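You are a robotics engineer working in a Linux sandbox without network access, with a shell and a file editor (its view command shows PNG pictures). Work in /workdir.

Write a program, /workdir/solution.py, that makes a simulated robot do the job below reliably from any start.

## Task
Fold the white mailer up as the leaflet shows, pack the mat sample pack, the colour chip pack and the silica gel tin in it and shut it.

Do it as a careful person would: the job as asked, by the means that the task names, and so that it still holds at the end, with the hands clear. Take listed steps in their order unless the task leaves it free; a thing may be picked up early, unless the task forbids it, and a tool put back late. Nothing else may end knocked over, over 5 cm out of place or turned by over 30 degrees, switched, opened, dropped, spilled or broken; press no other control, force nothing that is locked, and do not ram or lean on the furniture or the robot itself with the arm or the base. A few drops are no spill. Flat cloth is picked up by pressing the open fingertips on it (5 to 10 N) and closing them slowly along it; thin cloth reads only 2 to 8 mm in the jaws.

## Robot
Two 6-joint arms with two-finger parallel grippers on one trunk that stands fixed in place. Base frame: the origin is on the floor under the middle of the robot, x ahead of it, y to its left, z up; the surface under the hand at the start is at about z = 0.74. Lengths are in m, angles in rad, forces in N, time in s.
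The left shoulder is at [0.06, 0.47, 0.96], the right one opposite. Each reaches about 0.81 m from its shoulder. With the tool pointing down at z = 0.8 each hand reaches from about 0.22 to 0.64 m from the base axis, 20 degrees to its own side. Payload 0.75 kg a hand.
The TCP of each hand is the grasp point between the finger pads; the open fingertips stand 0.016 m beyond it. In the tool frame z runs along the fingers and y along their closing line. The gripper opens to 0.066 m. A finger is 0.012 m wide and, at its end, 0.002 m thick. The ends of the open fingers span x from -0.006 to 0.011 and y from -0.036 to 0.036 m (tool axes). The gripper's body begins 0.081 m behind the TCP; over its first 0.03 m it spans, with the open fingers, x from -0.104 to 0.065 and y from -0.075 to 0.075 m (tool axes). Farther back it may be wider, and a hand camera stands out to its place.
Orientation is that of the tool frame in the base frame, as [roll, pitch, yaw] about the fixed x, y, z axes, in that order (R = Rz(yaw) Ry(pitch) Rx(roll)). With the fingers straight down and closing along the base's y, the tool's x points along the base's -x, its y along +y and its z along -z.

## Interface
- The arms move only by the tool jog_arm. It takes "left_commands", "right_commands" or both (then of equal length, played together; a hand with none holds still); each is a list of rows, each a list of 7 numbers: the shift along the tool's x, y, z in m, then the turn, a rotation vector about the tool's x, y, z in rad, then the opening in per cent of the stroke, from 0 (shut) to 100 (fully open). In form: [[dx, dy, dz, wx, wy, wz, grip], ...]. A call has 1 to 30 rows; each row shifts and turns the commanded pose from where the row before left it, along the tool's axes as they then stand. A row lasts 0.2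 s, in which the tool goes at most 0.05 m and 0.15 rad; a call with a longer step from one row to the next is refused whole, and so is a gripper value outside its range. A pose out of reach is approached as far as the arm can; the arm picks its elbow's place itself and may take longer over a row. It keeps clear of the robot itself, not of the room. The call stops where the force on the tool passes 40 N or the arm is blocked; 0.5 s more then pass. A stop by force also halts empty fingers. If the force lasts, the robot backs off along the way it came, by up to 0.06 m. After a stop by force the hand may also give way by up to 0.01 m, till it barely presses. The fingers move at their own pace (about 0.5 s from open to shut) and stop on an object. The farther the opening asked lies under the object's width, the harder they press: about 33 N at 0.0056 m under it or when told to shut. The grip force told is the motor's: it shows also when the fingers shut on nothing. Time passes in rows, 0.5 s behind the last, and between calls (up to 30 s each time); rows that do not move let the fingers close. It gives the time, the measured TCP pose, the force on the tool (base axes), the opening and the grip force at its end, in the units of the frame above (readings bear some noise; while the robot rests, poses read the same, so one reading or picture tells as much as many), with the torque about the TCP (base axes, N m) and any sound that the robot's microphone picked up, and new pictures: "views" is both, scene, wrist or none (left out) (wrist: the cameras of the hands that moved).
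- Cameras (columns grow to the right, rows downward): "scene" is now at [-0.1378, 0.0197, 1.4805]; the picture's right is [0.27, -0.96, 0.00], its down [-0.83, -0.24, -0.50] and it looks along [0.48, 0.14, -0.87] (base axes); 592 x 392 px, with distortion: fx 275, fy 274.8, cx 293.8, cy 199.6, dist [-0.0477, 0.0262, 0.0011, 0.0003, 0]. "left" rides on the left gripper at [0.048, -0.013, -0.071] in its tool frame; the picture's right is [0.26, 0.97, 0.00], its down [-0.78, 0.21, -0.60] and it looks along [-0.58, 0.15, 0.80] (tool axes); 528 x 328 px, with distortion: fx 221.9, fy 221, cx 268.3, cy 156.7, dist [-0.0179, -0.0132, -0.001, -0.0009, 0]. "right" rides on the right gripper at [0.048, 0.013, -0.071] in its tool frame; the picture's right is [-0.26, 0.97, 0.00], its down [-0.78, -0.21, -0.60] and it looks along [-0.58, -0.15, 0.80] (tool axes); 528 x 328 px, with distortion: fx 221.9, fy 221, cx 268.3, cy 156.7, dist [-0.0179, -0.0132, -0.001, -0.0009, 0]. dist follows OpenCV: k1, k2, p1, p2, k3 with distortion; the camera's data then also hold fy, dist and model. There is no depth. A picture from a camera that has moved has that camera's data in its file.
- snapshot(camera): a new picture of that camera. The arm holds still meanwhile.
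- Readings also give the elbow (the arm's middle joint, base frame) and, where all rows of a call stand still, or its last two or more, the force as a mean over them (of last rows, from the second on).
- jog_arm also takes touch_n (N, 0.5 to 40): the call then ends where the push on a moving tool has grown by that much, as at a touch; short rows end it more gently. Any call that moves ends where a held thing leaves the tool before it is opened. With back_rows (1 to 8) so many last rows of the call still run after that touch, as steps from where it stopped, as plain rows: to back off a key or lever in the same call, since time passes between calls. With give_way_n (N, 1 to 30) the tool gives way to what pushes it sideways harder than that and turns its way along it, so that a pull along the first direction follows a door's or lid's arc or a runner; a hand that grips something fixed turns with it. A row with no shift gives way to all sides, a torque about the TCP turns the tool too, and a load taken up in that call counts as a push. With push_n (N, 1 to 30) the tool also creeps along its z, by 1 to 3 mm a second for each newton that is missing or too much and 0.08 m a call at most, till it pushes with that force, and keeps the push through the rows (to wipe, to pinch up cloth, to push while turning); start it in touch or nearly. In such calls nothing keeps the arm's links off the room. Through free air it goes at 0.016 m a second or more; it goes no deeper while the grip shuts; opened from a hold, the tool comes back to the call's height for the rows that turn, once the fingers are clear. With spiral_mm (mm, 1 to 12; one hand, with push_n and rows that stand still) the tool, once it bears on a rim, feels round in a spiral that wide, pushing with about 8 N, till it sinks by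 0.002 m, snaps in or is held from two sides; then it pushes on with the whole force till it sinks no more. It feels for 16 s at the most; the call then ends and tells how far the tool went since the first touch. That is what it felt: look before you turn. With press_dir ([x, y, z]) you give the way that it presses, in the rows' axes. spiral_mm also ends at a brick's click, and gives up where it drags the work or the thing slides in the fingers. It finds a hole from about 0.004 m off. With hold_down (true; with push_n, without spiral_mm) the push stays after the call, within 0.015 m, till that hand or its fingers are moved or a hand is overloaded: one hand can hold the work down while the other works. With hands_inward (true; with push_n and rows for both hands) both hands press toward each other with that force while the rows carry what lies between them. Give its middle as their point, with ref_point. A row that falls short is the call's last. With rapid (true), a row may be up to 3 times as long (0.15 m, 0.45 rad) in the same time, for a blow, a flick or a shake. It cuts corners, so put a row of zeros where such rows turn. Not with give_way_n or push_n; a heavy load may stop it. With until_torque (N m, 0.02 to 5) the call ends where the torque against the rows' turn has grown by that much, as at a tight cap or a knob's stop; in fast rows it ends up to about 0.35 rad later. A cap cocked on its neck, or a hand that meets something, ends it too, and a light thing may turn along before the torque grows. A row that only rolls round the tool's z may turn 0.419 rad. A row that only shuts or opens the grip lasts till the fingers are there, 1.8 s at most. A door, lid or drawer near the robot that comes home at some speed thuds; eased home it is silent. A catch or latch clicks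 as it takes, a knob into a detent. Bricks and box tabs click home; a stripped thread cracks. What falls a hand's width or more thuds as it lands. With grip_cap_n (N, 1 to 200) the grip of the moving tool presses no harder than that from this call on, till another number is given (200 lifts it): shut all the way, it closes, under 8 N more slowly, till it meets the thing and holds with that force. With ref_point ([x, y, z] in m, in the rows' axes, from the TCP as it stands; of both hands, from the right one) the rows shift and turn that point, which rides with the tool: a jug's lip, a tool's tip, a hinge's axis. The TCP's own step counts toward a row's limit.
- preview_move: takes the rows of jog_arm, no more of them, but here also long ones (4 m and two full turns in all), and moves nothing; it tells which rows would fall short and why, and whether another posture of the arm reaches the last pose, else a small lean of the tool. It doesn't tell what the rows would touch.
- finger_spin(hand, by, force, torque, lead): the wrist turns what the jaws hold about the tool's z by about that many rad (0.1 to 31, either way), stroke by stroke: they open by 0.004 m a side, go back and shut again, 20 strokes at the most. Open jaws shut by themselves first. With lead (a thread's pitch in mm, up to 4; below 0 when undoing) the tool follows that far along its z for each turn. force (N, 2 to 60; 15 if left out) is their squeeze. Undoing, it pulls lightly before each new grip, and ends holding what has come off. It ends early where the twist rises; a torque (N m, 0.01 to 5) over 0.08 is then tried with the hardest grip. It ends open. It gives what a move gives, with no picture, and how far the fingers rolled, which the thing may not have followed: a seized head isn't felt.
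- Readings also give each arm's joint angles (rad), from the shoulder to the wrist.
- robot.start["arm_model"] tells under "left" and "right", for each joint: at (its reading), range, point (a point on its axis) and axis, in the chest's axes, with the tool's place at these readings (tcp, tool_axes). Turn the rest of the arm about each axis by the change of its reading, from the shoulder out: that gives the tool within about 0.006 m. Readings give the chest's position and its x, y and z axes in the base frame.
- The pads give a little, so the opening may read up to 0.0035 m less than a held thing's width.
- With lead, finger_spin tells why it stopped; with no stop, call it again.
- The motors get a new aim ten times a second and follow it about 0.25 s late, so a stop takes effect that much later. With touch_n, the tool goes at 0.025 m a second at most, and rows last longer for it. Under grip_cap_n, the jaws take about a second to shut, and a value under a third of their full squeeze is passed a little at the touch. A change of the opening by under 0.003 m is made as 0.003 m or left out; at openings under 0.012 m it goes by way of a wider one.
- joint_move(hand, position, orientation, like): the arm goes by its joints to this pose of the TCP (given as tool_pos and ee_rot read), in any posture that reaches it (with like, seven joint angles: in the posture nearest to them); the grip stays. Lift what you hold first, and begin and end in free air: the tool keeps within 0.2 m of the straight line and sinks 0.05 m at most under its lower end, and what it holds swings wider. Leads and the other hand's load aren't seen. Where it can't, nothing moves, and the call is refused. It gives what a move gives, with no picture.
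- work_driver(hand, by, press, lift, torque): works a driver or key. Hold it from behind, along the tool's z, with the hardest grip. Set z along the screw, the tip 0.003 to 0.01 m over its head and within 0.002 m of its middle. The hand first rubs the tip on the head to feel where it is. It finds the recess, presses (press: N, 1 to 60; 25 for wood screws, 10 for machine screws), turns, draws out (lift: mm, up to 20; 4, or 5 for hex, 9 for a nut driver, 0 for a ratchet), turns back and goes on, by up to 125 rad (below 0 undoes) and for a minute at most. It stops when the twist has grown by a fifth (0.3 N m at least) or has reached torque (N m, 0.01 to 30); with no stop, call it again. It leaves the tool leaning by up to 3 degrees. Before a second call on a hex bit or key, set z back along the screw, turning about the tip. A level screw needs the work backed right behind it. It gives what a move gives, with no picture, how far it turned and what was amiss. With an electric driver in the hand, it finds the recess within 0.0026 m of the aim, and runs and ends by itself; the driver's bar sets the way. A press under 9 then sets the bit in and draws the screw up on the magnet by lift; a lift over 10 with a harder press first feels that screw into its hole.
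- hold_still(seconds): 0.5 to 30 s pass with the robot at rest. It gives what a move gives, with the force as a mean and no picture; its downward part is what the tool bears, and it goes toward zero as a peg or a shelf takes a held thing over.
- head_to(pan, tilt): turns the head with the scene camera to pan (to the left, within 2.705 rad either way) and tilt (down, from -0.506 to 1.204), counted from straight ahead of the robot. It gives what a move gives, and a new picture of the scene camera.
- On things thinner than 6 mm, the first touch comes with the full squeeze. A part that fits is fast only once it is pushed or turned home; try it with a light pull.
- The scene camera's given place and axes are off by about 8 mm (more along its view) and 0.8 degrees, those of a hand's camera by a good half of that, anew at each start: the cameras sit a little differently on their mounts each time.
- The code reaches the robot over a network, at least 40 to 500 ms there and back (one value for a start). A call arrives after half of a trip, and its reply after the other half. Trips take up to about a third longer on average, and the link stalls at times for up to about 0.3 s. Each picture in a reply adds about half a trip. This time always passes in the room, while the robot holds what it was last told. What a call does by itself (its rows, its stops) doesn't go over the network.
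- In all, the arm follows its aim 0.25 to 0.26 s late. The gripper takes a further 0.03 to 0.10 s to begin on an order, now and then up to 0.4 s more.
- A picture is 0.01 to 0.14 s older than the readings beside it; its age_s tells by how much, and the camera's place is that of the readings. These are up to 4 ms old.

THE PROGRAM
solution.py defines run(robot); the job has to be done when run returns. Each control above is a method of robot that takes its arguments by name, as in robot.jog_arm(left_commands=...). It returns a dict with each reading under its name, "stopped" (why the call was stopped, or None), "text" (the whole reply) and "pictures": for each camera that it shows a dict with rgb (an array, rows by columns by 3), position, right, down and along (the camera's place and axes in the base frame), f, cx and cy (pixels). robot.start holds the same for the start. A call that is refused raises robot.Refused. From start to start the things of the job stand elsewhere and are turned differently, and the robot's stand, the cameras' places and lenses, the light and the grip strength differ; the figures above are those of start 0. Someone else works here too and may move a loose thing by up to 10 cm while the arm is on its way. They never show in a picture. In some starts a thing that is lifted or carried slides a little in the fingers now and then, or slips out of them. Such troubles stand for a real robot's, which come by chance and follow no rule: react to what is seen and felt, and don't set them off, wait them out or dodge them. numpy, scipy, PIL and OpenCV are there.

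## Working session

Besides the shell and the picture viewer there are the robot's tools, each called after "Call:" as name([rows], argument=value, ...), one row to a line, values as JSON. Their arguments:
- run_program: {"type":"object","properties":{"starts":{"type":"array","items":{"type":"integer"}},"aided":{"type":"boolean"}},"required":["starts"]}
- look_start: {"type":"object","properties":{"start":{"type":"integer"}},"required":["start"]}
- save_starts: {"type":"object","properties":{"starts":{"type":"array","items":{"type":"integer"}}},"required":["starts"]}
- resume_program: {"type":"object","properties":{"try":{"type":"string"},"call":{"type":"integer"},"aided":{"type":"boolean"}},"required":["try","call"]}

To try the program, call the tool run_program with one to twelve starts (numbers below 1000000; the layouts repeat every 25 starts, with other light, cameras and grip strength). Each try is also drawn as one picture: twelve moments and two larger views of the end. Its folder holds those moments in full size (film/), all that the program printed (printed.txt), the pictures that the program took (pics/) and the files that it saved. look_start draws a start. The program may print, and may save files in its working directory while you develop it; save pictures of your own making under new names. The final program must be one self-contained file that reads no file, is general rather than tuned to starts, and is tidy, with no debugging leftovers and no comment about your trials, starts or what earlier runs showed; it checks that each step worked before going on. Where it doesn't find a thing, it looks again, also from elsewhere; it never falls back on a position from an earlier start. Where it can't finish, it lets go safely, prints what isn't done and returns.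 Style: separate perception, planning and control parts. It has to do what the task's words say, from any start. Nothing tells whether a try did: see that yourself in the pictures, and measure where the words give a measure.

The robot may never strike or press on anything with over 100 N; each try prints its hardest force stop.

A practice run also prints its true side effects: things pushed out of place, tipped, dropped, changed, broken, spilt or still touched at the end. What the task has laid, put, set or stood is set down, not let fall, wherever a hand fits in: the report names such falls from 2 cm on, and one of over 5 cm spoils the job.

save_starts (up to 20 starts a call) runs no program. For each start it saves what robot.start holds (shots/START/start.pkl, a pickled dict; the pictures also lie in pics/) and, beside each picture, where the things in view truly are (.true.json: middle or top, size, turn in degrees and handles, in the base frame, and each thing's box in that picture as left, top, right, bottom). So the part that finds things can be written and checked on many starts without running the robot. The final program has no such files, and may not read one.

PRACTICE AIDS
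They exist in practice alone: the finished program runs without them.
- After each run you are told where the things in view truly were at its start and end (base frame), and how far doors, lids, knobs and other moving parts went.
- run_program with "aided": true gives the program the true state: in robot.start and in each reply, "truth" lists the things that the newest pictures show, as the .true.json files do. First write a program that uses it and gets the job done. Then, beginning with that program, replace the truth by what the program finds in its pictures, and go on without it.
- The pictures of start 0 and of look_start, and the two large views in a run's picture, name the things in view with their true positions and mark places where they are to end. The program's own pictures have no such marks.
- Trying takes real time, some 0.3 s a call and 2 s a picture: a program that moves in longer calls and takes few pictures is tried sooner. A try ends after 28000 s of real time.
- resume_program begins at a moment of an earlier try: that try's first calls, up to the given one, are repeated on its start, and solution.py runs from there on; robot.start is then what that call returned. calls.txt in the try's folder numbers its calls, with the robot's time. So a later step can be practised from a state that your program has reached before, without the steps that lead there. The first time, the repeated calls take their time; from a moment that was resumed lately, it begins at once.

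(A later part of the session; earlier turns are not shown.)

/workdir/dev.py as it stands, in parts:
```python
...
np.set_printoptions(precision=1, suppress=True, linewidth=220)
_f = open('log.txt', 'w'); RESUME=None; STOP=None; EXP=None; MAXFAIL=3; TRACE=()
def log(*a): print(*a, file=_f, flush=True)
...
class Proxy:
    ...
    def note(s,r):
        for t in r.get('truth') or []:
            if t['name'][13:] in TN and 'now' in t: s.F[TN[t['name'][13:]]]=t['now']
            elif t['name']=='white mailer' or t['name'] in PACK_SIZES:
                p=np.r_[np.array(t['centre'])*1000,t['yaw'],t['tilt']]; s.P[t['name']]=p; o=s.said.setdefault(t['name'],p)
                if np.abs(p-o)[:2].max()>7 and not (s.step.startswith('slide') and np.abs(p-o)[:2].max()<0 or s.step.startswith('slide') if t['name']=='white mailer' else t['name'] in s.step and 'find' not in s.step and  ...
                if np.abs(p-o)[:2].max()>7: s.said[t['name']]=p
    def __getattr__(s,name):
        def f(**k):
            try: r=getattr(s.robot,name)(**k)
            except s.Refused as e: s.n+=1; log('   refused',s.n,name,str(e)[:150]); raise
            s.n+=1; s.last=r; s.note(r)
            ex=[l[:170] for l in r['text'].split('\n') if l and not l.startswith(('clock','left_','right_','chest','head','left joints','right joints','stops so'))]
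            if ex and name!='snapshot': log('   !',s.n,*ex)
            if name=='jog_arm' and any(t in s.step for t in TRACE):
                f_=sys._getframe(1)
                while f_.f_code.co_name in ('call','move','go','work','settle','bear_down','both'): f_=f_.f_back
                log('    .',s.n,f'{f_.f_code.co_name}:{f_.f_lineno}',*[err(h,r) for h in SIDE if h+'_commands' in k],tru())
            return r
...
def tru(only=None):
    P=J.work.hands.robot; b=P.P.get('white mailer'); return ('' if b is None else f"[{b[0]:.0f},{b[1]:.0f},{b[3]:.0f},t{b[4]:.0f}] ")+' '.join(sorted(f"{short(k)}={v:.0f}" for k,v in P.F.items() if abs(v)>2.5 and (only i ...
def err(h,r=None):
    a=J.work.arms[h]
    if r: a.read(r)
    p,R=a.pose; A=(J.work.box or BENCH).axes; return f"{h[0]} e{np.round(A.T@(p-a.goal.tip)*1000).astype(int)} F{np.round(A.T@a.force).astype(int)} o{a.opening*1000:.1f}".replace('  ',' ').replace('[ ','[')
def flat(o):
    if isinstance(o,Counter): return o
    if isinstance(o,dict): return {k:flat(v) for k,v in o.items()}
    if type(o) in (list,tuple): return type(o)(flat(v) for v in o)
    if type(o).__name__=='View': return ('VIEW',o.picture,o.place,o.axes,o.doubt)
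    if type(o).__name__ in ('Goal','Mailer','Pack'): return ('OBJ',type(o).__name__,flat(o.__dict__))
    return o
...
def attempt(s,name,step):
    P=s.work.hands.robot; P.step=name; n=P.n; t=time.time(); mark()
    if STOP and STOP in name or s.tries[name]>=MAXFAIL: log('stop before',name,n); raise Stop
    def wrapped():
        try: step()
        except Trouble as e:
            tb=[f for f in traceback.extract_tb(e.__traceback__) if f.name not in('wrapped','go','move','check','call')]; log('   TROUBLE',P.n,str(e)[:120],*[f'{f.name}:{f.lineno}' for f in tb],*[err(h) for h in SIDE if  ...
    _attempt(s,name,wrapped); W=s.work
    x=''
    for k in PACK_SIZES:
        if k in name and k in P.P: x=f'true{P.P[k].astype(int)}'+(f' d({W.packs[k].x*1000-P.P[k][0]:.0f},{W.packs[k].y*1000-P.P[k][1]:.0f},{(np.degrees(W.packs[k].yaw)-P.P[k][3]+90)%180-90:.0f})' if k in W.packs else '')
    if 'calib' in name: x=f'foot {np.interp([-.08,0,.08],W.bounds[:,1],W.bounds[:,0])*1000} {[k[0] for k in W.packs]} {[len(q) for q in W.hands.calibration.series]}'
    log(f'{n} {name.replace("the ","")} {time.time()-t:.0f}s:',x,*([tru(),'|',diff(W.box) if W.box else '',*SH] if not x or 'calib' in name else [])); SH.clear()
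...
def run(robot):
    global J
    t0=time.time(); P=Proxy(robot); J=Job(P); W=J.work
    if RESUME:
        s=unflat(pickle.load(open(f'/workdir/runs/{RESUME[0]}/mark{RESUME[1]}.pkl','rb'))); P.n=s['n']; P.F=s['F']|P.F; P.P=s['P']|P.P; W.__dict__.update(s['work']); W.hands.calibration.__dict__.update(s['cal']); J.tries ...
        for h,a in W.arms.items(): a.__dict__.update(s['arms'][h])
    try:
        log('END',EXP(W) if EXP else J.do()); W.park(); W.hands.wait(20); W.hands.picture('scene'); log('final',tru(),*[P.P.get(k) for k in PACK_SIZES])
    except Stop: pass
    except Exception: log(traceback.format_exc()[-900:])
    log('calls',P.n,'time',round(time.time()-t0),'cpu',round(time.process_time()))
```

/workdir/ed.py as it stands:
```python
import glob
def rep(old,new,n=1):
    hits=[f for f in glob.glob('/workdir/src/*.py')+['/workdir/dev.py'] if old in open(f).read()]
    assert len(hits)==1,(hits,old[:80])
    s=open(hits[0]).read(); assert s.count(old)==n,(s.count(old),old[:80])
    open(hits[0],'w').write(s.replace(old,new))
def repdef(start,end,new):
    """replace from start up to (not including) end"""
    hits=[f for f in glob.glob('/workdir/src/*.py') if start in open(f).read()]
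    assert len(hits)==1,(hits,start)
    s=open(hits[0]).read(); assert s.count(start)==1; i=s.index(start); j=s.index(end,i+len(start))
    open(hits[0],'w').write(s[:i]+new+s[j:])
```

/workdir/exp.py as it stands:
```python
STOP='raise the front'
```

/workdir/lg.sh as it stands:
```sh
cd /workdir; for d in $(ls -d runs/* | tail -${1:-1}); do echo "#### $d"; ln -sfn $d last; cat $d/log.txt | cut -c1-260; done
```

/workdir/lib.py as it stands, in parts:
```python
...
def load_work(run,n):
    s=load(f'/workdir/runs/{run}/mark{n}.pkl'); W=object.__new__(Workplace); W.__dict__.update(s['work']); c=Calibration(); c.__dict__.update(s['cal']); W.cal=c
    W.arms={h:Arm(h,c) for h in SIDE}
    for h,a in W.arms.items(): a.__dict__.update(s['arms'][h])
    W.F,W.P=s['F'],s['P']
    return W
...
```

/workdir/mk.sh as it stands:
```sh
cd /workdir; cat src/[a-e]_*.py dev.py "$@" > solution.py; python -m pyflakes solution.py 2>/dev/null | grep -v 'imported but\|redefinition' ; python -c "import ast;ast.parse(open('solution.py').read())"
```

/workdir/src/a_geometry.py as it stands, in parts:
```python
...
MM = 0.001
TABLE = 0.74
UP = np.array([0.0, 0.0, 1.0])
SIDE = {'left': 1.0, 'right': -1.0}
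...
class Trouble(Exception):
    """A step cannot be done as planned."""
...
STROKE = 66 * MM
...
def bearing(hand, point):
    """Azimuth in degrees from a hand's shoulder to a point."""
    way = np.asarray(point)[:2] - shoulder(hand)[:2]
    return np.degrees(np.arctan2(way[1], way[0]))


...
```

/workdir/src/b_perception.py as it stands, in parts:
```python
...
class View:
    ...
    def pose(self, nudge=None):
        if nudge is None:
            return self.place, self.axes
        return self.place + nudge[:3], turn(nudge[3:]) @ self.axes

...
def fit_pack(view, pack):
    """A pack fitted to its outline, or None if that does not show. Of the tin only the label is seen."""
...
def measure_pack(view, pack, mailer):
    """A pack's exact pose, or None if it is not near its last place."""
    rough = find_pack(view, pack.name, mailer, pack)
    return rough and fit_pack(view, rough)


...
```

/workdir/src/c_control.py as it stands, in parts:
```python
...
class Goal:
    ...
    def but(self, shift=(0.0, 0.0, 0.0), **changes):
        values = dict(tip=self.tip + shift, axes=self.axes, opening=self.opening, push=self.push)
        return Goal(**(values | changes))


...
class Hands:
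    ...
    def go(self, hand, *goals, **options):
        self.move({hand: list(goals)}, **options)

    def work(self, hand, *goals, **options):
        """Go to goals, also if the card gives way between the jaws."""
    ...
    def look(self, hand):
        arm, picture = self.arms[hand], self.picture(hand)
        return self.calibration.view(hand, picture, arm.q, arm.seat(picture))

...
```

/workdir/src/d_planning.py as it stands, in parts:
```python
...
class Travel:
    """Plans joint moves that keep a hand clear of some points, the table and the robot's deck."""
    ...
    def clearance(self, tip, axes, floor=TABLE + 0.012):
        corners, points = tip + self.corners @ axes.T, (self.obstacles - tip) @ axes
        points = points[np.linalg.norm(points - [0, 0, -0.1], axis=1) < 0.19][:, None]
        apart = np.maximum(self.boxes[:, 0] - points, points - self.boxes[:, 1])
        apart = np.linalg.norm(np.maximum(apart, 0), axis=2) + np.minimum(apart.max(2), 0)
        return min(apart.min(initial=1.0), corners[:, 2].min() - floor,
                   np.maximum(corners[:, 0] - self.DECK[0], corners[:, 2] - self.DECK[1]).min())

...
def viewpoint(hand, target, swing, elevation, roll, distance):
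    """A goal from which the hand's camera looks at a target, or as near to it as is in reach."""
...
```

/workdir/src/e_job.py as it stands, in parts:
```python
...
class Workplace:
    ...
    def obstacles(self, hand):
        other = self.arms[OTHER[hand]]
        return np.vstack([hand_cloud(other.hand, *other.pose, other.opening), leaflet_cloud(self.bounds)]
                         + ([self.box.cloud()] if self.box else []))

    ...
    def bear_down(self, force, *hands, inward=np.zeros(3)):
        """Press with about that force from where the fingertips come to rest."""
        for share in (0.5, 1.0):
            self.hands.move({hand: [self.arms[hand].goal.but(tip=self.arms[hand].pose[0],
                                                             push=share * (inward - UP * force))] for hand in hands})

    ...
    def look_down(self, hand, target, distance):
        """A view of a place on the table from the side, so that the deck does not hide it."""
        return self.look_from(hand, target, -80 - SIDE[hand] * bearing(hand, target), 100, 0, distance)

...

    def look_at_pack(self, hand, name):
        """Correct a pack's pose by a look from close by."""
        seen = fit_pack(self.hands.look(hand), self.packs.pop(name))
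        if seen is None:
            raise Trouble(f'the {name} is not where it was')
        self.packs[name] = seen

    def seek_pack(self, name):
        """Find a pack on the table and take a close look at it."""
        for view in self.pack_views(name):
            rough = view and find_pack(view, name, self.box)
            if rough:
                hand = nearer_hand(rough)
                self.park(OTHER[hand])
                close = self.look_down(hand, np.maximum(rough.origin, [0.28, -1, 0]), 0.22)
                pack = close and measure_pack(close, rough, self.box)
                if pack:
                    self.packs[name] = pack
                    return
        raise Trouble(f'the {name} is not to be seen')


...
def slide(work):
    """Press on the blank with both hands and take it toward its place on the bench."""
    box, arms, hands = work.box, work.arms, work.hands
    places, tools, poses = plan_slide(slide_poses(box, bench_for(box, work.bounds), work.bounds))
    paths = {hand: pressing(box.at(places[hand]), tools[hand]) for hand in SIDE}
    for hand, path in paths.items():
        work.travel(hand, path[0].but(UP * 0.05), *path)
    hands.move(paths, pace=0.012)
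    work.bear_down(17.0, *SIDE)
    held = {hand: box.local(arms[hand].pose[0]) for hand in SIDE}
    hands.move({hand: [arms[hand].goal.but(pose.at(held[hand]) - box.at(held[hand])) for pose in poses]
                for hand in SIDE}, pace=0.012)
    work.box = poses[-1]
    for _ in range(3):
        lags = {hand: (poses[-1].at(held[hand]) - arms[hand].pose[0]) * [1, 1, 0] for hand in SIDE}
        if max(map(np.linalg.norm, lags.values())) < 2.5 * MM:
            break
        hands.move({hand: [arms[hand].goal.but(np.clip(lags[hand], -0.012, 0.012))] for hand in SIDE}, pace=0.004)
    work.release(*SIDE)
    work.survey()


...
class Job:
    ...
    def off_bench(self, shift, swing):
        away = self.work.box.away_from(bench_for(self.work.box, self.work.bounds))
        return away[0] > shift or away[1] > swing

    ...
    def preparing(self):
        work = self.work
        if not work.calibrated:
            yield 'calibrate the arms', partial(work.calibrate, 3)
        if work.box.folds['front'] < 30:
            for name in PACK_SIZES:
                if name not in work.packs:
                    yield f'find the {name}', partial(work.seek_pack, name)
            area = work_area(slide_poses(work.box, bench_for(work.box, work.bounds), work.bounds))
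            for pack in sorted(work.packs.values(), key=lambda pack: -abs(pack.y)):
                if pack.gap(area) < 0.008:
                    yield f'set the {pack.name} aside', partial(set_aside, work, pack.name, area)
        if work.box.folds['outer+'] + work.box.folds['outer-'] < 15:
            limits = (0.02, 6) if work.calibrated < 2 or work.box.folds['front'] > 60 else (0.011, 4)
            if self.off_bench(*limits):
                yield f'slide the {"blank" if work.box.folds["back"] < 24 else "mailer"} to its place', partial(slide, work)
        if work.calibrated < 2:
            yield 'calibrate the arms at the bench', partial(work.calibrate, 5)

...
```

View /workdir/v/a.png

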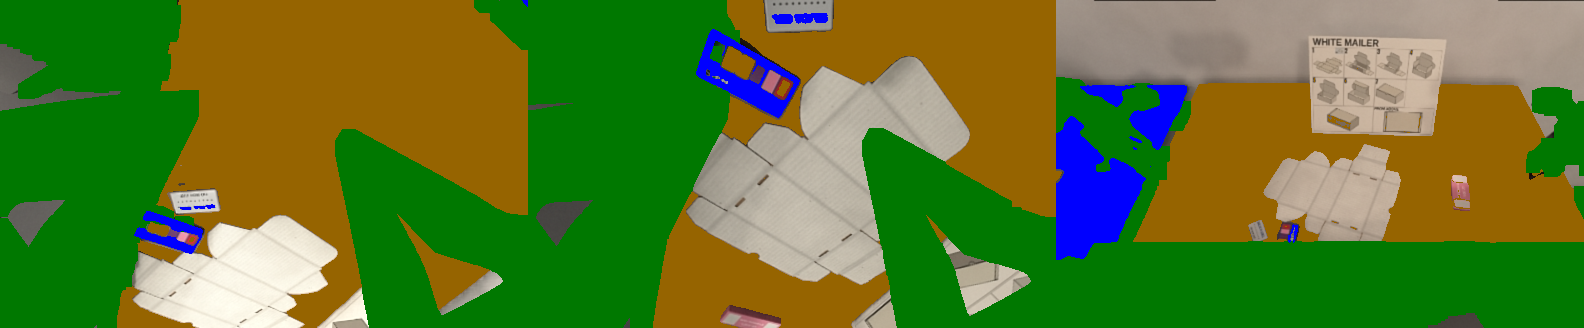

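```bash
cd /workdir && python - <<'E'
from ed import *
rep("-80 - SIDE[hand] * bearing","-105 - SIDE[hand] * bearing")
rep("np.maximum(rough.origin, [0.28, -1, 0]), 0.22)","np.maximum(rough.origin, [0.3, -1, 0]), 0.24)")
repdef("    def look_at_pack(self, hand, name):","    def seek_pack",'''    def look_at_pack(self, hand, name):
        """Correct a pack's pose by a look from close by."""
        view, pack = self.hands.look(hand), self.packs.pop(name)
        seen = fit_pack(view, pack) or measure_pack(view, pack, self.box)
        if seen is None or np.linalg.norm(seen.origin - pack.origin) > 0.03:
            raise Trouble(f'the {name} is not where it was')
        self.packs[name] = seen

''')
repdef("            if self.off_bench(*limits):","        if work.calibrated < 2:",'''            if self.off_bench(1.0, 40):
                yield 'turn the blank round', partial(slide, work)
            if self.off_bench(*limits):
                yield f'slide the {"blank" if work.box.folds["back"] < 24 else "mailer"} to its place', partial(slide, work)
''')
rep("s.step.startswith('slide') and np.abs(p-o)[:2].max()<0 or s.step.startswith('slide') if","s.step.startswith(('slide','turn the blank')) if")
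rep("work.bear_down(17.0, *SIDE)","work.bear_down(15.0, *SIDE)")
E
cat > t1.py <<'E'
from lib import *
W=load_work('073_start12',18)
for h in SIDE:
  for x,y,d in ((0.32, 0.35,.3), (0.32, 0.1,.3), (0.52, 0.3,.3),(.3,.16,.24),(.3,.52,.24),(.63,.44,.24),(.62,.1,.24),(.3,0,.24)):
    t=np.array([x,y*SIDE[h],TABLE]); g=viewpoint(h,t,-105-SIDE[h]*bearing(h,t),100,0,d)
    print(h,x,y,g and (g.tip*1000,round(Travel(h,STROKE,W.obstacles(h)).clearance(g.tip,g.axes)*1000)))
E
python t1.py; echo "RESUME=('073_start5',241); STOP='bend the lid back'" > exp.py; sh mk.sh exp.py
```

```text
left 0.32 0.35 (array([314.1, 455.2, 914.1]), 76)
left 0.32 0.1 (array([314.1, 205.2, 914.1]), 76)
left 0.52 0.3 (array([514.1, 405.2, 914.1]), 159)
left 0.3 0.16 (array([296.3, 238. , 860.7]), 31)
left 0.3 0.52 (array([296.3, 598. , 860.7]), 31)
left 0.63 0.44 (array([626.3, 518. , 860.7]), 105)
left 0.62 0.1 (array([563.2, 205.8, 860.7]), 78)
left 0.3 0 (array([296.3,  78. , 860.7]), 31)
right 0.32 0.35 (array([ 314.1, -455.2,  914.1]), 76)
right 0.32 0.1 (array([ 314.1, -205.2,  914.1]), 76)
right 0.52 0.3 (array([ 514.1, -405.2,  914.1]), 159)
right 0.3 0.16 (array([ 296.3, -238. ,  860.7]), 31)
right 0.3 0.52 (array([ 296.3, -598. ,  860.7]), 31)
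right 0.63 0.44 (array([ 626.3, -518. ,  860.7]), 105)
right 0.62 0.1 (array([ 563.2, -205.8,  860.7]), 50)
right 0.3 0 (array([296.3, -78. , 860.7]), 31)
```

Call:
resume_program(try="073_start5", call=241, aided=true)

```text
start 5: the program ran to its end; ended at 1184 s after 282 calls; force stops 0; side effects: none; picture: runs/074_start5/film.png
truly, at the start (base frame, m): white mailer middle [0.268, 0.029, 0.741], turned -99.0 degrees; mat sample pack middle [0.519, -0.276, 0.748], turned 151.0 degrees; white mailer inside top [0.272, 0.029, 0.743], turned -99.0 degrees; colour chip pack middle [0.528, 0.235, 0.748], turned 35.0 degrees; silica gel tin middle [0.358, 0.313, 0.748], turned -143.0 degrees; white mailer right back ear middle [0.33, -0.1, 0.741], turned to 0.0 degrees (shut 90.0, open 0.0); white mailer back wall middle [0.35, 0.016, 0.741], turned to -0.0 degrees (shut 90.0, open 0.0); white mailer right lid wing middle [0.413, -0.104, 0.741], turned to 0.0 degrees (shut 90.0, open 0.0); white mailer lid middle [0.43, 0.004, 0.741], turned to -0.0 degrees (shut 90.0, open 0.0); white mailer right outer wall middle [0.248, -0.098, 0.741], turned to -0.0 degrees (shut 90.0, open 0.0); white mailer left back ear middle [0.367, 0.133, 0.741], turned to 0.0 degrees (shut 90.0, open 0.0); white mailer left inner wall middle [0.298, 0.223, 0.741], turned to 0.0 degrees (shut 90.0, open 0.0); white mailer left wall top middle [0.293, 0.19, 0.741], turned to 0.0 degrees (shut 90.0, open 0.0); white mailer right wall top middle [0.242, -0.132, 0.741], turned to 0.0 degrees (shut 90.0, open 0.0); white mailer left outer wall middle [0.288, 0.157, 0.741], turned to -0.0 degrees (shut 90.0, open 0.0); white mailer left lid wing middle [0.447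, 0.112, 0.741], turned to 0.0 degrees (shut 90.0, open 0.0)
truly, at the end (base frame, m): white mailer middle [0.428, 0.006, 0.741], turned -83.0 degrees; mat sample pack middle [0.437, -0.367, 0.748], turned -176.0 degrees; white mailer inside top [0.432, 0.007, 0.743], turned -83.0 degrees; colour chip pack middle [0.335, 0.371, 0.748], turned -178.0 degrees; silica gel tin middle [0.491, 0.372, 0.748], turned 2.0 degrees; white mailer left front ear middle [0.381, 0.099, 0.774], turned to 83.3 degrees (shut 90.0, open 0.0); white mailer right inner wall middle [0.442, -0.104, 0.812], turned to 69.4 degrees (shut 90.0, open 0.0); white mailer right front ear middle [0.406, -0.095, 0.774], turned to 83.4 degrees (shut 90.0, open 0.0); white mailer front wall middle [0.371, -0.001, 0.771], turned to 81.1 degrees (shut 90.0, open 0.0); white mailer left lid wing middle [0.475, 0.123, 0.853], turned to 0.1 degrees (shut 90.0, open 0.0); white mailer right wall top middle [0.446, -0.129, 0.793], turned to 26.9 degrees (shut 90.0, open 0.0); white mailer right outer wall middle [0.443, -0.11, 0.766], turned to 52.3 degrees (shut 90.0, open 0.0); white mailer left back ear middle [0.449, 0.107, 0.773], turned to 83.5 degrees (shut 90.0, open 0.0); white mailer right lid wing middle [0.504, -0.094, 0.853], turned to -0.7 degrees (shut 90.0, open 0.0); white mailer left outer wall middle [0.411, 0.134, 0.742], turned to 0.6 degrees (shut 90.0, open 0.0); white mailer tuck flap middle [0.492, 0.015, 0.931], turned to 0.0 degrees (shut 90.0, open 0.0)
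truly, parts that move: white mailer right back ear turns from 90 (shut) to 0 (open) degrees: 0 at the start, -1.2 to 144.4 on the way, 84.1 at the end; white mailer back wall turns from 90 (shut) to 0 (open) degrees: -0 at the start, -0.5 to 88.3 on the way, 82.5 at the end; white mailer right lid wing turns from 90 (shut) to 0 (open) degrees: 0 at the start, -5.8 to 19.2 on the way, -0.7 at the end; white mailer lid turns from 90 (shut) to 0 (open) degrees: -0 at the start, -0.3 to 22 on the way, 5.7 at the end; white mailer right outer wall turns from 90 (shut) to 0 (open) degrees: -0 at the start, -0.2 to 91.6 on the way, 52.3 at the end; white mailer left back ear turns from 90 (shut) to 0 (open) degrees: 0 at the start, -10.7 to 140.6 on the way, 83.5 at the end; white mailer left inner wall turns from 90 (shut) to 0 (open) degrees: 0 at the start, 0 to 35.6 on the way, 16.2 at the end; white mailer left wall top turns from 90 (shut) to 0 (open) degrees: 0 at the start, 0 to 3.1 on the way, 0.9 at the end
```

```bash
cd /workdir && sh lg.sh 1
```

```text
#### runs/074_start5
   MOVED 254 white  [416.   3. 742. -91.   0.] -> [425.   3. 741. -85.   0.]
241 raise front wall 35s:  [424,4,-85,t0] B=33 F=81 i+=17 i-=16 w+=7 | d(2,-2,0)  645/877
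265 raise back wall 43s:  [423,4,-85,t0] B=84 F=76 i+=17 i-=16 lid=9 w+=4 | d(1,-2,-0)  769/977
292 turn left ears in 59s:  [423,4,-85,t0] B=71 BE-=84 F=75 FE-=84 i+=17 i-=16 lid=8 w+=4 | d(1,-2,-0)  755/979
326 turn right ears in 62s:  [423,5,-85,t0] B=66 BE+=79 BE-=84 F=74 FE+=82 FE-=84 i+=17 i-=16 lid=8 w+=4 | d(1,-2,-0)  798/1003
360 square walls 35s:  [423,4,-85,t0] B=84 BE+=79 BE-=84 F=81 FE+=82 FE-=84 i+=17 i-=16 lid=8 w+=4 | d(1,-1,0)  744/1028
389 square walls 20s:  [423,5,-85,t0] B=84 BE+=79 BE-=84 F=81 FE+=82 FE-=84 i+=17 i-=16 lid=8 w+=4 | d(2,-3,-0)  619/780
411 raise right side wall 34s:  [423,4,-85,t0] B=81 BE+=79 BE-=84 F=80 FE+=82 FE-=83 i+=19 i-=16 lid=8 o+=49 w+=4 | d(1,-2,0)  676/980
435 lock right side wall 45s:  [424,5,-85,t0] B=80 BE+=79 BE-=84 F=80 FE+=82 FE-=83 i+=69 i-=16 lid=8 o+=51 t+=39 w+=4 | d(1,-2,0) t+:55 i+:56 624/850
467 lock right side wall 41s:  [426,6,-84,t0] B=84 BE+=84 BE-=84 F=79 FE+=82 FE-=83 i+=69 i-=16 lid=6 o+=52 t+=27 | d(1,-2,0) BE+:78 t+:49 i+:57 583/822
496 lock right side wall 38s:  [428,6,-83,t0] B=82 BE+=84 BE-=84 F=81 FE+=83 FE-=83 i+=69 i-=16 lid=6 o+=52 t+=27 | d(1,-1,0) t+:49 i+:54 530/834
stop before lock the right side wall 523
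calls 523 time 413 cpu 97
```

```bash
cd /workdir && echo "RESUME=('074_start5',435); TRACE=('lock',); MAXFAIL=1; STOP='raise the left'" > exp.py; sh mk.sh exp.py; grep -n "def roll_side" -A22 solution.py | cut -c1-60; grep -n "roll" old/*.py | head
```

```text
2034:def roll_side(work, s):
2035-    """Roll a raised side wall over, squeeze it flat, a
2036-    box, hand, hands = work.box, HAND_AT[s], work.hands
2037-    arm, clicks = work.arms[hand], hands.clicks
2038-    hold_for_side(work, s)
2039-    flat = Goal(box.at([94 * s, 0, 23]), sided(box, s, 
2040-    if box.folds['top' + MARK[s]] + box.folds['inner' +
2041-        stroke = rolling_stroke(box, s)
2042-        reach(work, stroke)
2043-        hands.go(hand, *stroke.goals, pace=0.006)
2044-    else:
2045-        work.approach(hand, [flat.but(-back * flat.axes
2046-    hands.work(hand, flat.but(-0.003 * s * box.axes[:, 
2047-    flat = flat.but(tip=arm.pose[0])
2048-    hands.work(hand, flat, grip_cap_n=15)
2049-    for force in (26, 30, 34, 38):
2050-        if hands.clicks == clicks and 5 * MM < arm.open
2051-            hands.work(hand, flat.but(push=-UP * force)
2052-    eased = flat.but(tip=arm.pose[0])
2053-    hands.work(hand, eased, eased.but(opening=0.03), gr
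2054-    hands.go(hand, eased.but(-0.07 * eased.axes[:, 2], 
2055-    if hands.clicks > clicks:
2056-        work.locked.add(s)
old/calib3.py:26:            for i,j in zip(hv,np.roll(hv,-1)):
old/devbase.py:93:    def F(s,az,el,roll=0):
old/devbase.py:94:        """tool pointing to azimuth az (box frame), el below horizon; roll 0: tool x down, +-90: y vertical"""
old/devbase.py:95:        return s.R@rot_z(np.radians(az))@rot_y(np.radians(el))@rot_x(np.radians(roll))@FLANGE
old/exp_close.py:45:    S=rolling_stroke(B,s); J.reach(S); H.go(h,*S.goals,pace=0.006); seew(J,h,'rolled',only); J.box=B.folded(dict.fromkeys(side_names(s),90.)); mark(J,'rolled'+MARK[s])
old/exp_ctx7.py:45:    S=rolling_stroke(B,s); J.reach(S); H.go(h,*S.goals,pace=0.006); seew(J,h,'rolled',only); J.box=B.folded(dict.fromkeys(side_names(s),90.)); mark(J,'rolled'+MARK[s])
```

Call:
resume_program(try="074_start5", call=435, aided=true)

```text
start 5: the program ran to its end; ended at 997 s after 0 calls; force stops 0; side effects: none; picture: runs/075_start5/film.png
truly, at the start (base frame, m): white mailer middle [0.268, 0.029, 0.741], turned -99.0 degrees; mat sample pack middle [0.519, -0.276, 0.748], turned 151.0 degrees; white mailer inside top [0.272, 0.029, 0.743], turned -99.0 degrees; colour chip pack middle [0.528, 0.235, 0.748], turned 35.0 degrees; silica gel tin middle [0.358, 0.313, 0.748], turned -143.0 degrees; white mailer right back ear middle [0.33, -0.1, 0.741], turned to 0.0 degrees (shut 90.0, open 0.0); white mailer back wall middle [0.35, 0.016, 0.741], turned to -0.0 degrees (shut 90.0, open 0.0); white mailer right lid wing middle [0.413, -0.104, 0.741], turned to 0.0 degrees (shut 90.0, open 0.0); white mailer lid middle [0.43, 0.004, 0.741], turned to -0.0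 degrees (shut 90.0, open 0.0); white mailer right outer wall middle [0.248, -0.098, 0.741], turned to -0.0 degrees (shut 90.0, open 0.0); white mailer left back ear middle [0.367, 0.133, 0.741], turned to 0.0 degrees (shut 90.0, open 0.0); white mailer left inner wall middle [0.298, 0.223, 0.741], turned to 0.0 degrees (shut 90.0, open 0.0); white mailer left wall top middle [0.293, 0.19, 0.741], turned to 0.0 degrees (shut 90.0, open 0.0); white mailer right wall top middle [0.242, -0.132, 0.741], turned to 0.0 degrees (shut 90.0, open 0.0); white mailer left outer wall middle [0.288, 0.157, 0.741], turned to -0.0 degrees (shut 90.0, open 0.0); white mailer left lid wing middle [0.447, 0.112, 0.741], turned to 0.0 degrees (shut 90.0, open 0.0)
truly, at the end (base frame, m): white mailer middle [0.425, 0.004, 0.741], turned -85.0 degrees; mat sample pack middle [0.437, -0.367, 0.748], turned -176.0 degrees; white mailer inside top [0.429, 0.004, 0.743], turned -85.0 degrees; colour chip pack middle [0.335, 0.371, 0.748], turned -178.0 degrees; silica gel tin middle [0.491, 0.372, 0.748], turned 2.0 degrees; white mailer left front ear middle [0.381, 0.098, 0.774], turned to 83.2 degrees (shut 90.0, open 0.0); white mailer right front ear middle [0.398, -0.098, 0.774], turned to 81.3 degrees (shut 90.0, open 0.0); white mailer right inner wall middle [0.438, -0.149, 0.821], turned to 18.8 degrees (shut 90.0, open 0.0); white mailer front wall middle [0.367, -0.002, 0.771], turned to 79.5 degrees (shut 90.0, open 0.0); white mailer right wall top middle [0.437, -0.136, 0.79], turned to 1.4 degrees (shut 90.0, open 0.0); white mailer left lid wing middle [0.479, 0.118, 0.853], turned to 0.1 degrees (shut 90.0, open 0.0); white mailer right outer wall middle [0.435, -0.114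, 0.765], turned to 49.2 degrees (shut 90.0, open 0.0); white mailer right lid wing middle [0.496, -0.1, 0.853], turned to 4.2 degrees (shut 90.0, open 0.0); white mailer left back ear middle [0.451, 0.104, 0.774], turned to 82.9 degrees (shut 90.0, open 0.0); white mailer left outer wall middle [0.413, 0.132, 0.742], turned to 0.0 degrees (shut 90.0, open 0.0); white mailer tuck flap middle [0.49, 0.009, 0.93], turned to 0.0 degrees (shut 90.0, open 0.0)
truly, parts that move: white mailer right back ear turns from 90 (shut) to 0 (open) degrees: 0 at the start, -1.2 to 133.1 on the way, 79 at the end; white mailer back wall turns from 90 (shut) to 0 (open) degrees: -0 at the start, -0 to 88.1 on the way, 80.3 at the end; white mailer right lid wing turns from 90 (shut) to 0 (open) degrees: 0 at the start, 0 to 6.9 on the way, 4.2 at the end; white mailer lid turns from 90 (shut) to 0 (open) degrees: -0 at the start, -0.3 to 21.8 on the way, 8.4 at the end; white mailer right outer wall turns from 90 (shut) to 0 (open) degrees: -0 at the start, -0 to 88.5 on the way, 49.2 at the end; white mailer left back ear turns from 90 (shut) to 0 (open) degrees: 0 at the start, -10.7 to 139.4 on the way, 82.9 at the end; white mailer left inner wall turns from 90 (shut) to 0 (open) degrees: 0 at the start, 0 to 16.4 on the way, 16.3 at the end; white mailer left wall top turns from 90 (shut) to 0 (open) degrees: 0 at the start, 0 to 1.2 on the way, 0.9 at the end
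```

```bash
cd /workdir && sh lg.sh 1
```

```text
#### runs/075_start5
stop before square the walls 435
calls 435 time 0 cpu 2
```

```bash
cd /workdir && python - <<'E'
from ed import *
rep("J.tries=Counter({k:min(v,1) for k,v in s['tries'].items()})","J.tries=Counter({k:v for k,v in s['tries'].items() if k.startswith(('square','press'))})")
rep("    if STOP and STOP in name or s.tries[name]>=MAXFAIL:","    DONE.append(name)\n    if STOP and STOP in name or s.tries[name]>=MAXFAIL or len(DONE)>STEPS:")
rep("TRACE=()","TRACE=(); STEPS=999; DONE=[]")
E
echo "RESUME=('074_start5',435); TRACE=('lock',); STEPS=1" > exp.py; sh mk.sh exp.py; sed -n 36,62p old/exp_close.py | cut -c1-330
```

```text
    for S,leave in ((front_stroke(B,B.folds['front']-6,93,68),[(0,-15,0),(0,-15,60)]),(back_stroke(B,B.folds['back']-6,90),[(0,25,0),(90,25,0),(90,25,50)])):
        J.reach(S); g=[x.but(push=0.4*x.push) for x in S.goals]; H.go('right',*g,pace=0.008); H.wait(3); see(J,'right','nudged'); H.go('right',*[g[-1].but(B.axes@v*MM,push=np.zeros(3)) for v in leave],pace=0.01); see(J,'right','left')
    true_box(J); mark(J,'nudged')
def seew(J,h,tag,only=None):
    if globals().get('DRY'): return
    J.hands.picture(h); log(tag,err(J,h),tru(J.hands.robot.last,only))
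def side(J,s):
    H=J.hands; B=J.box; h=HAND_AT[s]; only=tuple(side_names(s))+('front','back')
    S=raising_stroke(B,s); J.reach(S); J.overbend(S,10,[(25*s,0,5),(40*s,0,40)]); seew(J,h,'raised',only); J.box=J.box.folded({'top'+MARK[s]:4,'inner'+MARK[s]:20}); B=true_box(J)
    S=rolling_stroke(B,s); J.reach(S); H.go(h,*S.goals,pace=0.006); seew(J,h,'rolled',only); J.box=B.folded(dict.fromkeys(side_names(s),90.)); mark(J,'rolled'+MARK[s])
    log('clicks',J.lock_side(s)); seew(J,h,'locked',only); true_box(J); J.press_ridge(s); seew(J,h,'pressed',only); true_box(J); J.release(OTHER[h]); H.go(OTHER[h],J.arms[OTHER[h]].goal.but(UP*0.04)); views(J,'side'+MARK[s]); mark(J,'side'+MARK[s])
def ridge(J,h,f=20):
    s=int(-SIDE[h]); path=pressing(J.box.at([95*s,-5,65]),sided(J.box,s,165,60,-90)); J.travel(h,path[0].but(UP*0.04),*path); J.hands.go(h,path[0].but(UP*0.03),path[0].but(UP*0.03),path[0]); J.hands.settle(h); J.hands.go(h,*path,pace=0.008); J.bear_down(f,h)
def swing(J,h,lid,tuck,opening=0.0):
    s=int(-SIDE[h]); B=J.box; a=np.array([B.folds['lid'],B.folds['tuck']]); b=np.array([lid,tuck])
    gs=[on_tuck(B.folded(dict(zip(('lid','tuck'),a+t*(b-a)))),s,opening) for t in spaced(0,1,6/max(np.abs(b-a).max(),1))]
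    try: J.hands.go(h,*gs,pace=0.012)
    except Slip: log('slip'); J.hands.go(h,gs[-1],pace=0.012)
    J.box=B.folded({'lid':lid,'tuck':tuck})
def grip_wall(J,s,y=3,lean=13):
    H=J.hands; B=J.box; h=HAND_AT[s]
    g=Goal(B.at([94*s,y,24]),sided(B,s,180,93,-90,lean),0.03); up=g.but(-0.075*g.axes[:,2])
    J.travel(h,up,g); H.go(h,up,up,g.but(-0.05*g.axes[:,2]),pace=0.012); H.settle(h); H.go(h,g,pace=0.01)
    H.work(h,g.but(opening=0.0),grip_cap_n=200); log('wall',J.arms[h].opening,err(J,h))
    g=J.arms[h].goal.but(tip=J.arms[h].pose[0],push=-UP*14-2*s*B.axes[:,0]); H.work(h,g)
def leave_wall(J,s):
    H=J.hands; h=HAND_AT[s]; g=J.arms[h].goal.but(tip=J.arms[h].pose[0],push=np.zeros(3))
```

Call:
resume_program(try="074_start5", call=435, aided=true)

```text
start 5: the program ran to its end; ended at 1057 s after 32 calls; force stops 0; side effects: none; picture: runs/076_start5/film.png
truly, at the start (base frame, m): white mailer middle [0.268, 0.029, 0.741], turned -99.0 degrees; mat sample pack middle [0.519, -0.276, 0.748], turned 151.0 degrees; white mailer inside top [0.272, 0.029, 0.743], turned -99.0 degrees; colour chip pack middle [0.528, 0.235, 0.748], turned 35.0 degrees; silica gel tin middle [0.358, 0.313, 0.748], turned -143.0 degrees; white mailer right back ear middle [0.33, -0.1, 0.741], turned to 0.0 degrees (shut 90.0, open 0.0); white mailer back wall middle [0.35, 0.016, 0.741], turned to -0.0 degrees (shut 90.0, open 0.0); white mailer right lid wing middle [0.413, -0.104, 0.741], turned to 0.0 degrees (shut 90.0, open 0.0); white mailer lid middle [0.43, 0.004, 0.741], turned to -0.0 degrees (shut 90.0, open 0.0); white mailer right outer wall middle [0.248, -0.098, 0.741], turned to -0.0 degrees (shut 90.0, open 0.0); white mailer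 left back ear middle [0.367, 0.133, 0.741], turned to 0.0 degrees (shut 90.0, open 0.0); white mailer left inner wall middle [0.298, 0.223, 0.741], turned to 0.0 degrees (shut 90.0, open 0.0); white mailer left wall top middle [0.293, 0.19, 0.741], turned to 0.0 degrees (shut 90.0, open 0.0); white mailer right wall top middle [0.242, -0.132, 0.741], turned to 0.0 degrees (shut 90.0, open 0.0); white mailer left outer wall middle [0.288, 0.157, 0.741], turned to -0.0 degrees (shut 90.0, open 0.0); white mailer left lid wing middle [0.447, 0.112, 0.741], turned to 0.0 degrees (shut 90.0, open 0.0)
truly, at the end (base frame, m): white mailer middle [0.426, 0.004, 0.741], turned -85.0 degrees; mat sample pack middle [0.437, -0.367, 0.748], turned -176.0 degrees; white mailer inside top [0.43, 0.004, 0.743], turned -85.0 degrees; colour chip pack middle [0.335, 0.371, 0.748], turned -178.0 degrees; silica gel tin middle [0.491, 0.372, 0.748], turned 2.0 degrees; white mailer left front ear middle [0.382, 0.098, 0.774], turned to 83.1 degrees (shut 90.0, open 0.0); white mailer right front ear middle [0.4, -0.097, 0.774], turned to 81.3 degrees (shut 90.0, open 0.0); white mailer right inner wall middle [0.436, -0.103, 0.806], turned to 70.1 degrees (shut 90.0, open 0.0); white mailer front wall middle [0.368, -0.001, 0.771], turned to 80.1 degrees (shut 90.0, open 0.0); white mailer left lid wing middle [0.48, 0.119, 0.853], turned to 0.1 degrees (shut 90.0, open 0.0); white mailer right outer wall middle [0.437, -0.113, 0.766], turned to 51.5 degrees (shut 90.0, open 0.0); white mailer right lid wing middle [0.498, -0.099, 0.853], turned to 4.2 degrees (shut 90.0, open 0.0); white mailer left back ear middle [0.451, 0.105, 0.774], turned to 82.8 degrees (shut 90.0, open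 0.0); white mailer left outer wall middle [0.414, 0.133, 0.742], turned to 0.7 degrees (shut 90.0, open 0.0); white mailer tuck flap middle [0.492, 0.01, 0.93], turned to 0.0 degrees (shut 90.0, open 0.0); white mailer left wall top middle [0.411, 0.166, 0.742], turned to 0.9 degrees (shut 90.0, open 0.0)
truly, parts that move: white mailer right back ear turns from 90 (shut) to 0 (open) degrees: 0 at the start, 0 to 89.9 on the way, 79 at the end; white mailer back wall turns from 90 (shut) to 0 (open) degrees: -0 at the start, -0 to 80.3 on the way, 80.2 at the end; white mailer right lid wing turns from 90 (shut) to 0 (open) degrees: 0 at the start, 0 to 4.2 on the way, 4.2 at the end; white mailer lid turns from 90 (shut) to 0 (open) degrees: -0 at the start, -0 to 8.4 on the way, 8.1 at the end; white mailer right outer wall turns from 90 (shut) to 0 (open) degrees: -0 at the start, -0 to 90.4 on the way, 51.5 at the end; white mailer left back ear turns from 90 (shut) to 0 (open) degrees: 0 at the start, 0 to 82.9 on the way, 82.8 at the end; white mailer left inner wall turns from 90 (shut) to 0 (open) degrees: 0 at the start, 0 to 16.3 on the way, 16.3 at the end; white mailer left wall top turns from 90 (shut) to 0 (open) degrees: 0 at the start, 0 to 0.9 on the way, 0.9 at the end
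```

```bash
cd /workdir && sh lg.sh 1
```

```text
#### runs/076_start5
    . 438 hold:1589 l e[0 1 1] F[1 1 1] o66.0 [425,4,-85,t0] B=80 BE+=79 BE-=83 F=80 FE+=81 FE-=83 i+=19 i-=16 lid=8 o+=49 w+=4
    . 439 hold:1590 l e[0 0 1] F[0 -1 4] o66.0 [425,3,-85,t0] B=80 BE+=79 BE-=83 F=80 FE+=81 FE-=83 i+=19 i-=16 lid=8 o+=49 w+=4
    . 440 hold:1591 l e[0 0 0] F[0 -1 6] o66.0 [425,3,-85,t0] B=80 BE+=79 BE-=83 F=80 FE+=81 FE-=83 i+=19 i-=16 lid=8 o+=49 w+=4
    . 441 hold:1591 l e[0 0 0] F[0 1 14] o66.0 [425,3,-85,t0] B=80 BE+=79 BE-=83 F=80 FE+=81 FE-=83 i+=19 i-=16 lid=8 o+=49 w+=4
    . 443 reach:1936 r e[0 1 1] F[0 1 1] o12.7 [425,3,-85,t0] B=80 BE+=79 BE-=83 F=80 FE+=81 FE-=83 i+=19 i-=16 lid=8 o+=49 w+=4
    . 444 reach:1938 r e[0 2 1] F[1 0 0] o12.7 [425,3,-85,t0] B=80 BE+=79 BE-=83 F=80 FE+=81 FE-=83 i+=19 i-=16 lid=8 o+=50 w+=4
    . 445 roll_side:2043 r e[6 1 26] F[-1 -5 7] o30.7 [425,3,-85,t0] B=80 BE+=89 BE-=83 F=80 FE+=89 FE-=83 i+=51 i-=16 lid=8 o+=87 t+=74 w+=4
    . 446 roll_side:2043 r e[1 4 4] F[1 -3 3] o27.6 [425,3,-85,t0] B=80 BE+=89 BE-=83 F=80 FE+=89 FE-=83 i+=93 i-=16 lid=8 o+=89 t+=66 w+=4
    . 447 roll_side:2046 r e[-3 1 4] F[3 -3 2] o27.6 [425,3,-85,t0] B=80 BE+=89 BE-=83 F=79 FE+=89 FE-=83 i+=92 i-=16 lid=8 o+=89 t+=65 w+=4
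    . 448 roll_side:2046 r e[0 3 3] F[-3 4 1] o8.4 [426,4,-84,t0] B=80 BE+=90 BE-=83 F=79 FE+=90 FE-=83 i+=114 i-=16 lid=8 o+=90 t+=66 w+=4
    . 449 roll_side:2048 r e[0 0 2] F[2 -2 -3] o8.4 [426,4,-84,t1] B=80 BE+=90 BE-=83 F=79 FE+=90 FE-=83 i+=119 i-=16 lid=8 o+=90 t+=60 w+=4
    . 450 roll_side:2051 r e[0 0 0] F[-3 3 22] o8.4 [426,4,-85,t0] B=80 BE+=90 BE-=83 F=79 FE+=90 FE-=83 i+=119 i-=16 lid=8 o+=90 t+=60 w+=4
    . 451 roll_side:2051 r e[0 0 0] F[-3 4 24] o8.6 [426,4,-85,t0] B=80 BE+=90 BE-=83 F=79 FE+=90 FE-=83 i+=119 i-=16 lid=8 o+=90 t+=61 w+=4
    . 452 roll_side:2051 r e[0 -1 -1] F[-2 2 25] o8.4 [425,4,-85,t0] B=80 BE+=90 BE-=83 F=79 FE+=90 FE-=83 i+=118 i-=16 lid=8 o+=90 t+=61 w+=4
    . 453 roll_side:2051 r e[0 -1 -2] F[-1 1 26] o8.6 [425,4,-85,t0] B=80 BE+=90 BE-=83 F=79 FE+=90 FE-=83 i+=118 i-=16 lid=8 o+=90 t+=62 w+=4
    . 454 roll_side:2053 r e[0 0 0] F[3 -2 -2] o8.2 [426,4,-85,t0] B=80 BE+=90 BE-=83 F=79 FE+=90 FE-=83 i+=118 i-=16 lid=8 o+=90 t+=62 w+=4
    . 455 roll_side:2053 r e[-2 1 2] F[-1 1 -2] o30.5 [426,4,-85,t0] B=80 BE+=89 BE-=83 F=79 FE+=89 FE-=83 i+=105 i-=16 lid=8 o+=89 t+=56 w+=4
    . 456 roll_side:2054 r e[0 0 -1] F[-1 0 -1] o30.2 [426,4,-85,t0] B=80 BE+=79 BE-=83 F=79 FE+=81 FE-=83 i+=70 i-=16 lid=8 o+=52 t+=39 w+=4
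    . 457 release:1596 l e[0 0 -1] F[1 0 -2] o66.0 [426,4,-85,t0] B=80 BE+=79 BE-=83 F=79 FE+=81 FE-=83 i+=70 i-=16 lid=8 o+=52 t+=39 w+=4
    . 464 look_from:1620 r e[-1 0 0] F[-1 0 2] o66.0 [426,4,-85,t0] B=80 BE+=79 BE-=83 F=80 FE+=81 FE-=83 i+=70 i-=16 lid=8 o+=52 t+=39 w+=4
435 lock right side wall 42s:  [426,4,-85,t0] B=80 BE+=79 BE-=83 F=80 FE+=81 FE-=83 i+=70 i-=16 lid=8 o+=52 t+=39 w+=4 | d(0,-2,0) t+:54 i+:57 633/872
stop before lock the right side wall 467
calls 467 time 42 cpu 11
```

```bash
cd /workdir && python - <<'E'
from ed import *
rep("""o{a.opening*1000:.1f}".replace""","""o{a.opening*1000:.1f} g{J.work.hands.robot.last.get(h+'_grasp_force')}".replace""")
rep("for h in SIDE if h+'_commands' in k],tru())","for h in SIDE if h+'_commands' in k],tru(ONLY))")
rep("TRACE=();","TRACE=(); ONLY=None;")
repdef("    flat = flat.but(tip=arm.pose[0])\n","    eased = flat.but(tip=arm.pose[0])\n    hands.work(hand, eased, eased.but(opening=0.03), grip_cap_n=200)\n    hands.go(hand, eased.but(-0.07",'''    flat = flat.but(tip=arm.pose[0])
    for squeeze in (15, 12, 9, 6):
        if hands.clicks == clicks and 5 * MM < arm.opening < 14 * MM and arm.pose[0][2] > flat.tip[2] - 8 * MM:
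            hands.work(hand, flat.but(push=-UP * 20), flat.but(push=-UP * 36), grip_cap_n=squeeze)
''')
E
echo "RESUME=('074_start5',435); TRACE=('lock',); STEPS=1; ONLY=('top+','inner+','outer+')" > exp.py; sh mk.sh exp.py
```

```text
(no output)
```

Call:
resume_program(try="074_start5", call=435, aided=true)

```text
start 5: the program ran to its end; ended at 1059 s after 32 calls; force stops 0; side effects: none; picture: runs/077_start5/film.png
truly, at the start (base frame, m): white mailer middle [0.268, 0.029, 0.741], turned -99.0 degrees; mat sample pack middle [0.519, -0.276, 0.748], turned 151.0 degrees; white mailer inside top [0.272, 0.029, 0.743], turned -99.0 degrees; colour chip pack middle [0.528, 0.235, 0.748], turned 35.0 degrees; silica gel tin middle [0.358, 0.313, 0.748], turned -143.0 degrees; white mailer right back ear middle [0.33, -0.1, 0.741], turned to 0.0 degrees (shut 90.0, open 0.0); white mailer back wall middle [0.35, 0.016, 0.741], turned to -0.0 degrees (shut 90.0, open 0.0); white mailer right lid wing middle [0.413, -0.104, 0.741], turned to 0.0 degrees (shut 90.0, open 0.0); white mailer lid middle [0.43, 0.004, 0.741], turned to -0.0 degrees (shut 90.0, open 0.0); white mailer right outer wall middle [0.248, -0.098, 0.741], turned to -0.0 degrees (shut 90.0, open 0.0); white mailer left back ear middle [0.367, 0.133, 0.741], turned to 0.0 degrees (shut 90.0, open 0.0); white mailer left inner wall middle [0.298, 0.223, 0.741], turned to 0.0 degrees (shut 90.0, open 0.0); white mailer left wall top middle [0.293, 0.19, 0.741], turned to 0.0 degrees (shut 90.0, open 0.0); white mailer right wall top middle [0.242, -0.132, 0.741], turned to 0.0 degrees (shut 90.0, open 0.0); white mailer left outer wall middle [0.288, 0.157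, 0.741], turned to -0.0 degrees (shut 90.0, open 0.0); white mailer left lid wing middle [0.447, 0.112, 0.741], turned to 0.0 degrees (shut 90.0, open 0.0)
truly, at the end (base frame, m): white mailer middle [0.424, 0.004, 0.741], turned -85.0 degrees; mat sample pack middle [0.437, -0.367, 0.748], turned -176.0 degrees; white mailer inside top [0.428, 0.004, 0.743], turned -85.0 degrees; colour chip pack middle [0.335, 0.371, 0.748], turned -178.0 degrees; silica gel tin middle [0.491, 0.372, 0.748], turned 2.0 degrees; white mailer left front ear middle [0.382, 0.098, 0.774], turned to 83.1 degrees (shut 90.0, open 0.0); white mailer right front ear middle [0.398, -0.097, 0.774], turned to 81.3 degrees (shut 90.0, open 0.0); white mailer right inner wall middle [0.433, -0.104, 0.806], turned to 70.3 degrees (shut 90.0, open 0.0); white mailer front wall middle [0.367, -0.001, 0.771], turned to 80.2 degrees (shut 90.0, open 0.0); white mailer left lid wing middle [0.479, 0.118, 0.853], turned to 0.1 degrees (shut 90.0, open 0.0); white mailer right outer wall middle [0.434, -0.113, 0.766], turned to 51.6 degrees (shut 90.0, open 0.0); white mailer right lid wing middle [0.496, -0.1, 0.853], turned to 4.2 degrees (shut 90.0, open 0.0); white mailer left back ear middle [0.451, 0.104, 0.774], turned to 82.8 degrees (shut 90.0, open 0.0); white mailer left outer wall middle [0.414, 0.132, 0.742], turned to 0.1 degrees (shut 90.0, open 0.0); white mailer tuck flap middle [0.49, 0.009, 0.93], turned to 0.0 degrees (shut 90.0, open 0.0); white mailer left wall top middle [0.411, 0.166, 0.742], turned to 0.9 degrees (shut 90.0, open 0.0)
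truly, parts that move: white mailer right back ear turns from 90 (shut) to 0 (open) degrees: 0 at the start, 0 to 90 on the way, 79 at the end; white mailer back wall turns from 90 (shut) to 0 (open) degrees: -0 at the start, -0 to 80.3 on the way, 80.3 at the end; white mailer right lid wing turns from 90 (shut) to 0 (open) degrees: 0 at the start, 0 to 4.2 on the way, 4.2 at the end; white mailer lid turns from 90 (shut) to 0 (open) degrees: -0 at the start, -0 to 8.4 on the way, 8.2 at the end; white mailer right outer wall turns from 90 (shut) to 0 (open) degrees: -0 at the start, -0 to 90.4 on the way, 51.6 at the end; white mailer left back ear turns from 90 (shut) to 0 (open) degrees: 0 at the start, 0 to 82.9 on the way, 82.8 at the end; white mailer left inner wall turns from 90 (shut) to 0 (open) degrees: 0 at the start, 0 to 16.3 on the way, 16.3 at the end; white mailer left wall top turns from 90 (shut) to 0 (open) degrees: 0 at the start, 0 to 0.9 on the way, 0.9 at the end
```

```bash
cd /workdir && sh lg.sh 1 | tail -n +8
```

```text
    . 445 roll_side:2043 r e[6 2 27] F[2 -5 7] o30.7 g1.0 [425,3,-85,t0] i+=49 o+=87 t+=74
    . 446 roll_side:2043 r e[1 4 3] F[1 -2 4] o27.8 g0.7 [425,3,-85,t0] i+=93 o+=89 t+=67
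    . 447 roll_side:2046 r e[-3 1 4] F[3 -2 1] o27.8 g0.5 [425,3,-85,t0] i+=92 o+=89 t+=65
    . 448 roll_side:2046 r e[0 3 3] F[-4 5 0] o8.2 g32.8 [426,5,-84,t0] i+=118 o+=90 t+=62
    . 449 roll_side:2050 r e[0 0 0] F[0 1 13] o8.4 g17.4 [426,5,-84,t0] i+=119 o+=90 t+=60
    . 450 roll_side:2050 r e[0 0 -1] F[-4 4 26] o8.4 g16.3 [426,4,-84,t0] i+=119 o+=90 t+=61
    . 451 roll_side:2050 r e[0 0 -2] F[-2 2 10] o8.6 g13.9 [426,4,-84,t0] i+=119 o+=90 t+=61
    . 452 roll_side:2050 r e[0 -1 -5] F[-7 6 20] o8.9 g14.1 [426,4,-85,t0] i+=118 o+=90 t+=61
    . 453 roll_side:2050 r e[0 -3 -6] F[-1 0 0] o8.9 g7.8 [425,4,-85,t0] i+=118 o+=90 t+=62
    . 454 roll_side:2050 r e[0 -7 -16] F[-7 7 13] o9.6 g9.7 [425,4,-85,t0] i+=117 o+=90 t+=62
    . 455 roll_side:2052 r e[0 -2 -1] F[-1 2 -2] o8.4 g32.5 [424,3,-85,t0] i+=118 o+=90 t+=62
    . 456 roll_side:2052 r e[0 -2 0] F[-1 2 -2] o30.5 g0.3 [424,3,-85,t0] i+=111 o+=90 t+=58
    . 457 roll_side:2053 r e[2 1 -2] F[-2 1 -2] o30.2 g0.1 [424,4,-85,t0] i+=71 o+=54 t+=39
    . 458 release:1596 l e[-1 1 -1] F[1 1 -2] o66.0 g0.0 [424,4,-85,t0] i+=71 o+=52 t+=39
    . 464 look_from:1620 r e[0 -1 -1] F[-2 4 -1] o66.0 g0.0 [424,4,-85,t0] i+=70 o+=52 t+=39
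435 lock right side wall 46s:  [424,4,-85,t0] B=80 BE+=79 BE-=83 F=80 FE+=81 FE-=83 i+=70 i-=16 lid=8 o+=52 t+=39 w+=4 | d(1,-2,-0) t+:56 i+:55 640/866
stop before lock the right side wall 467
calls 467 time 46 cpu 11
```

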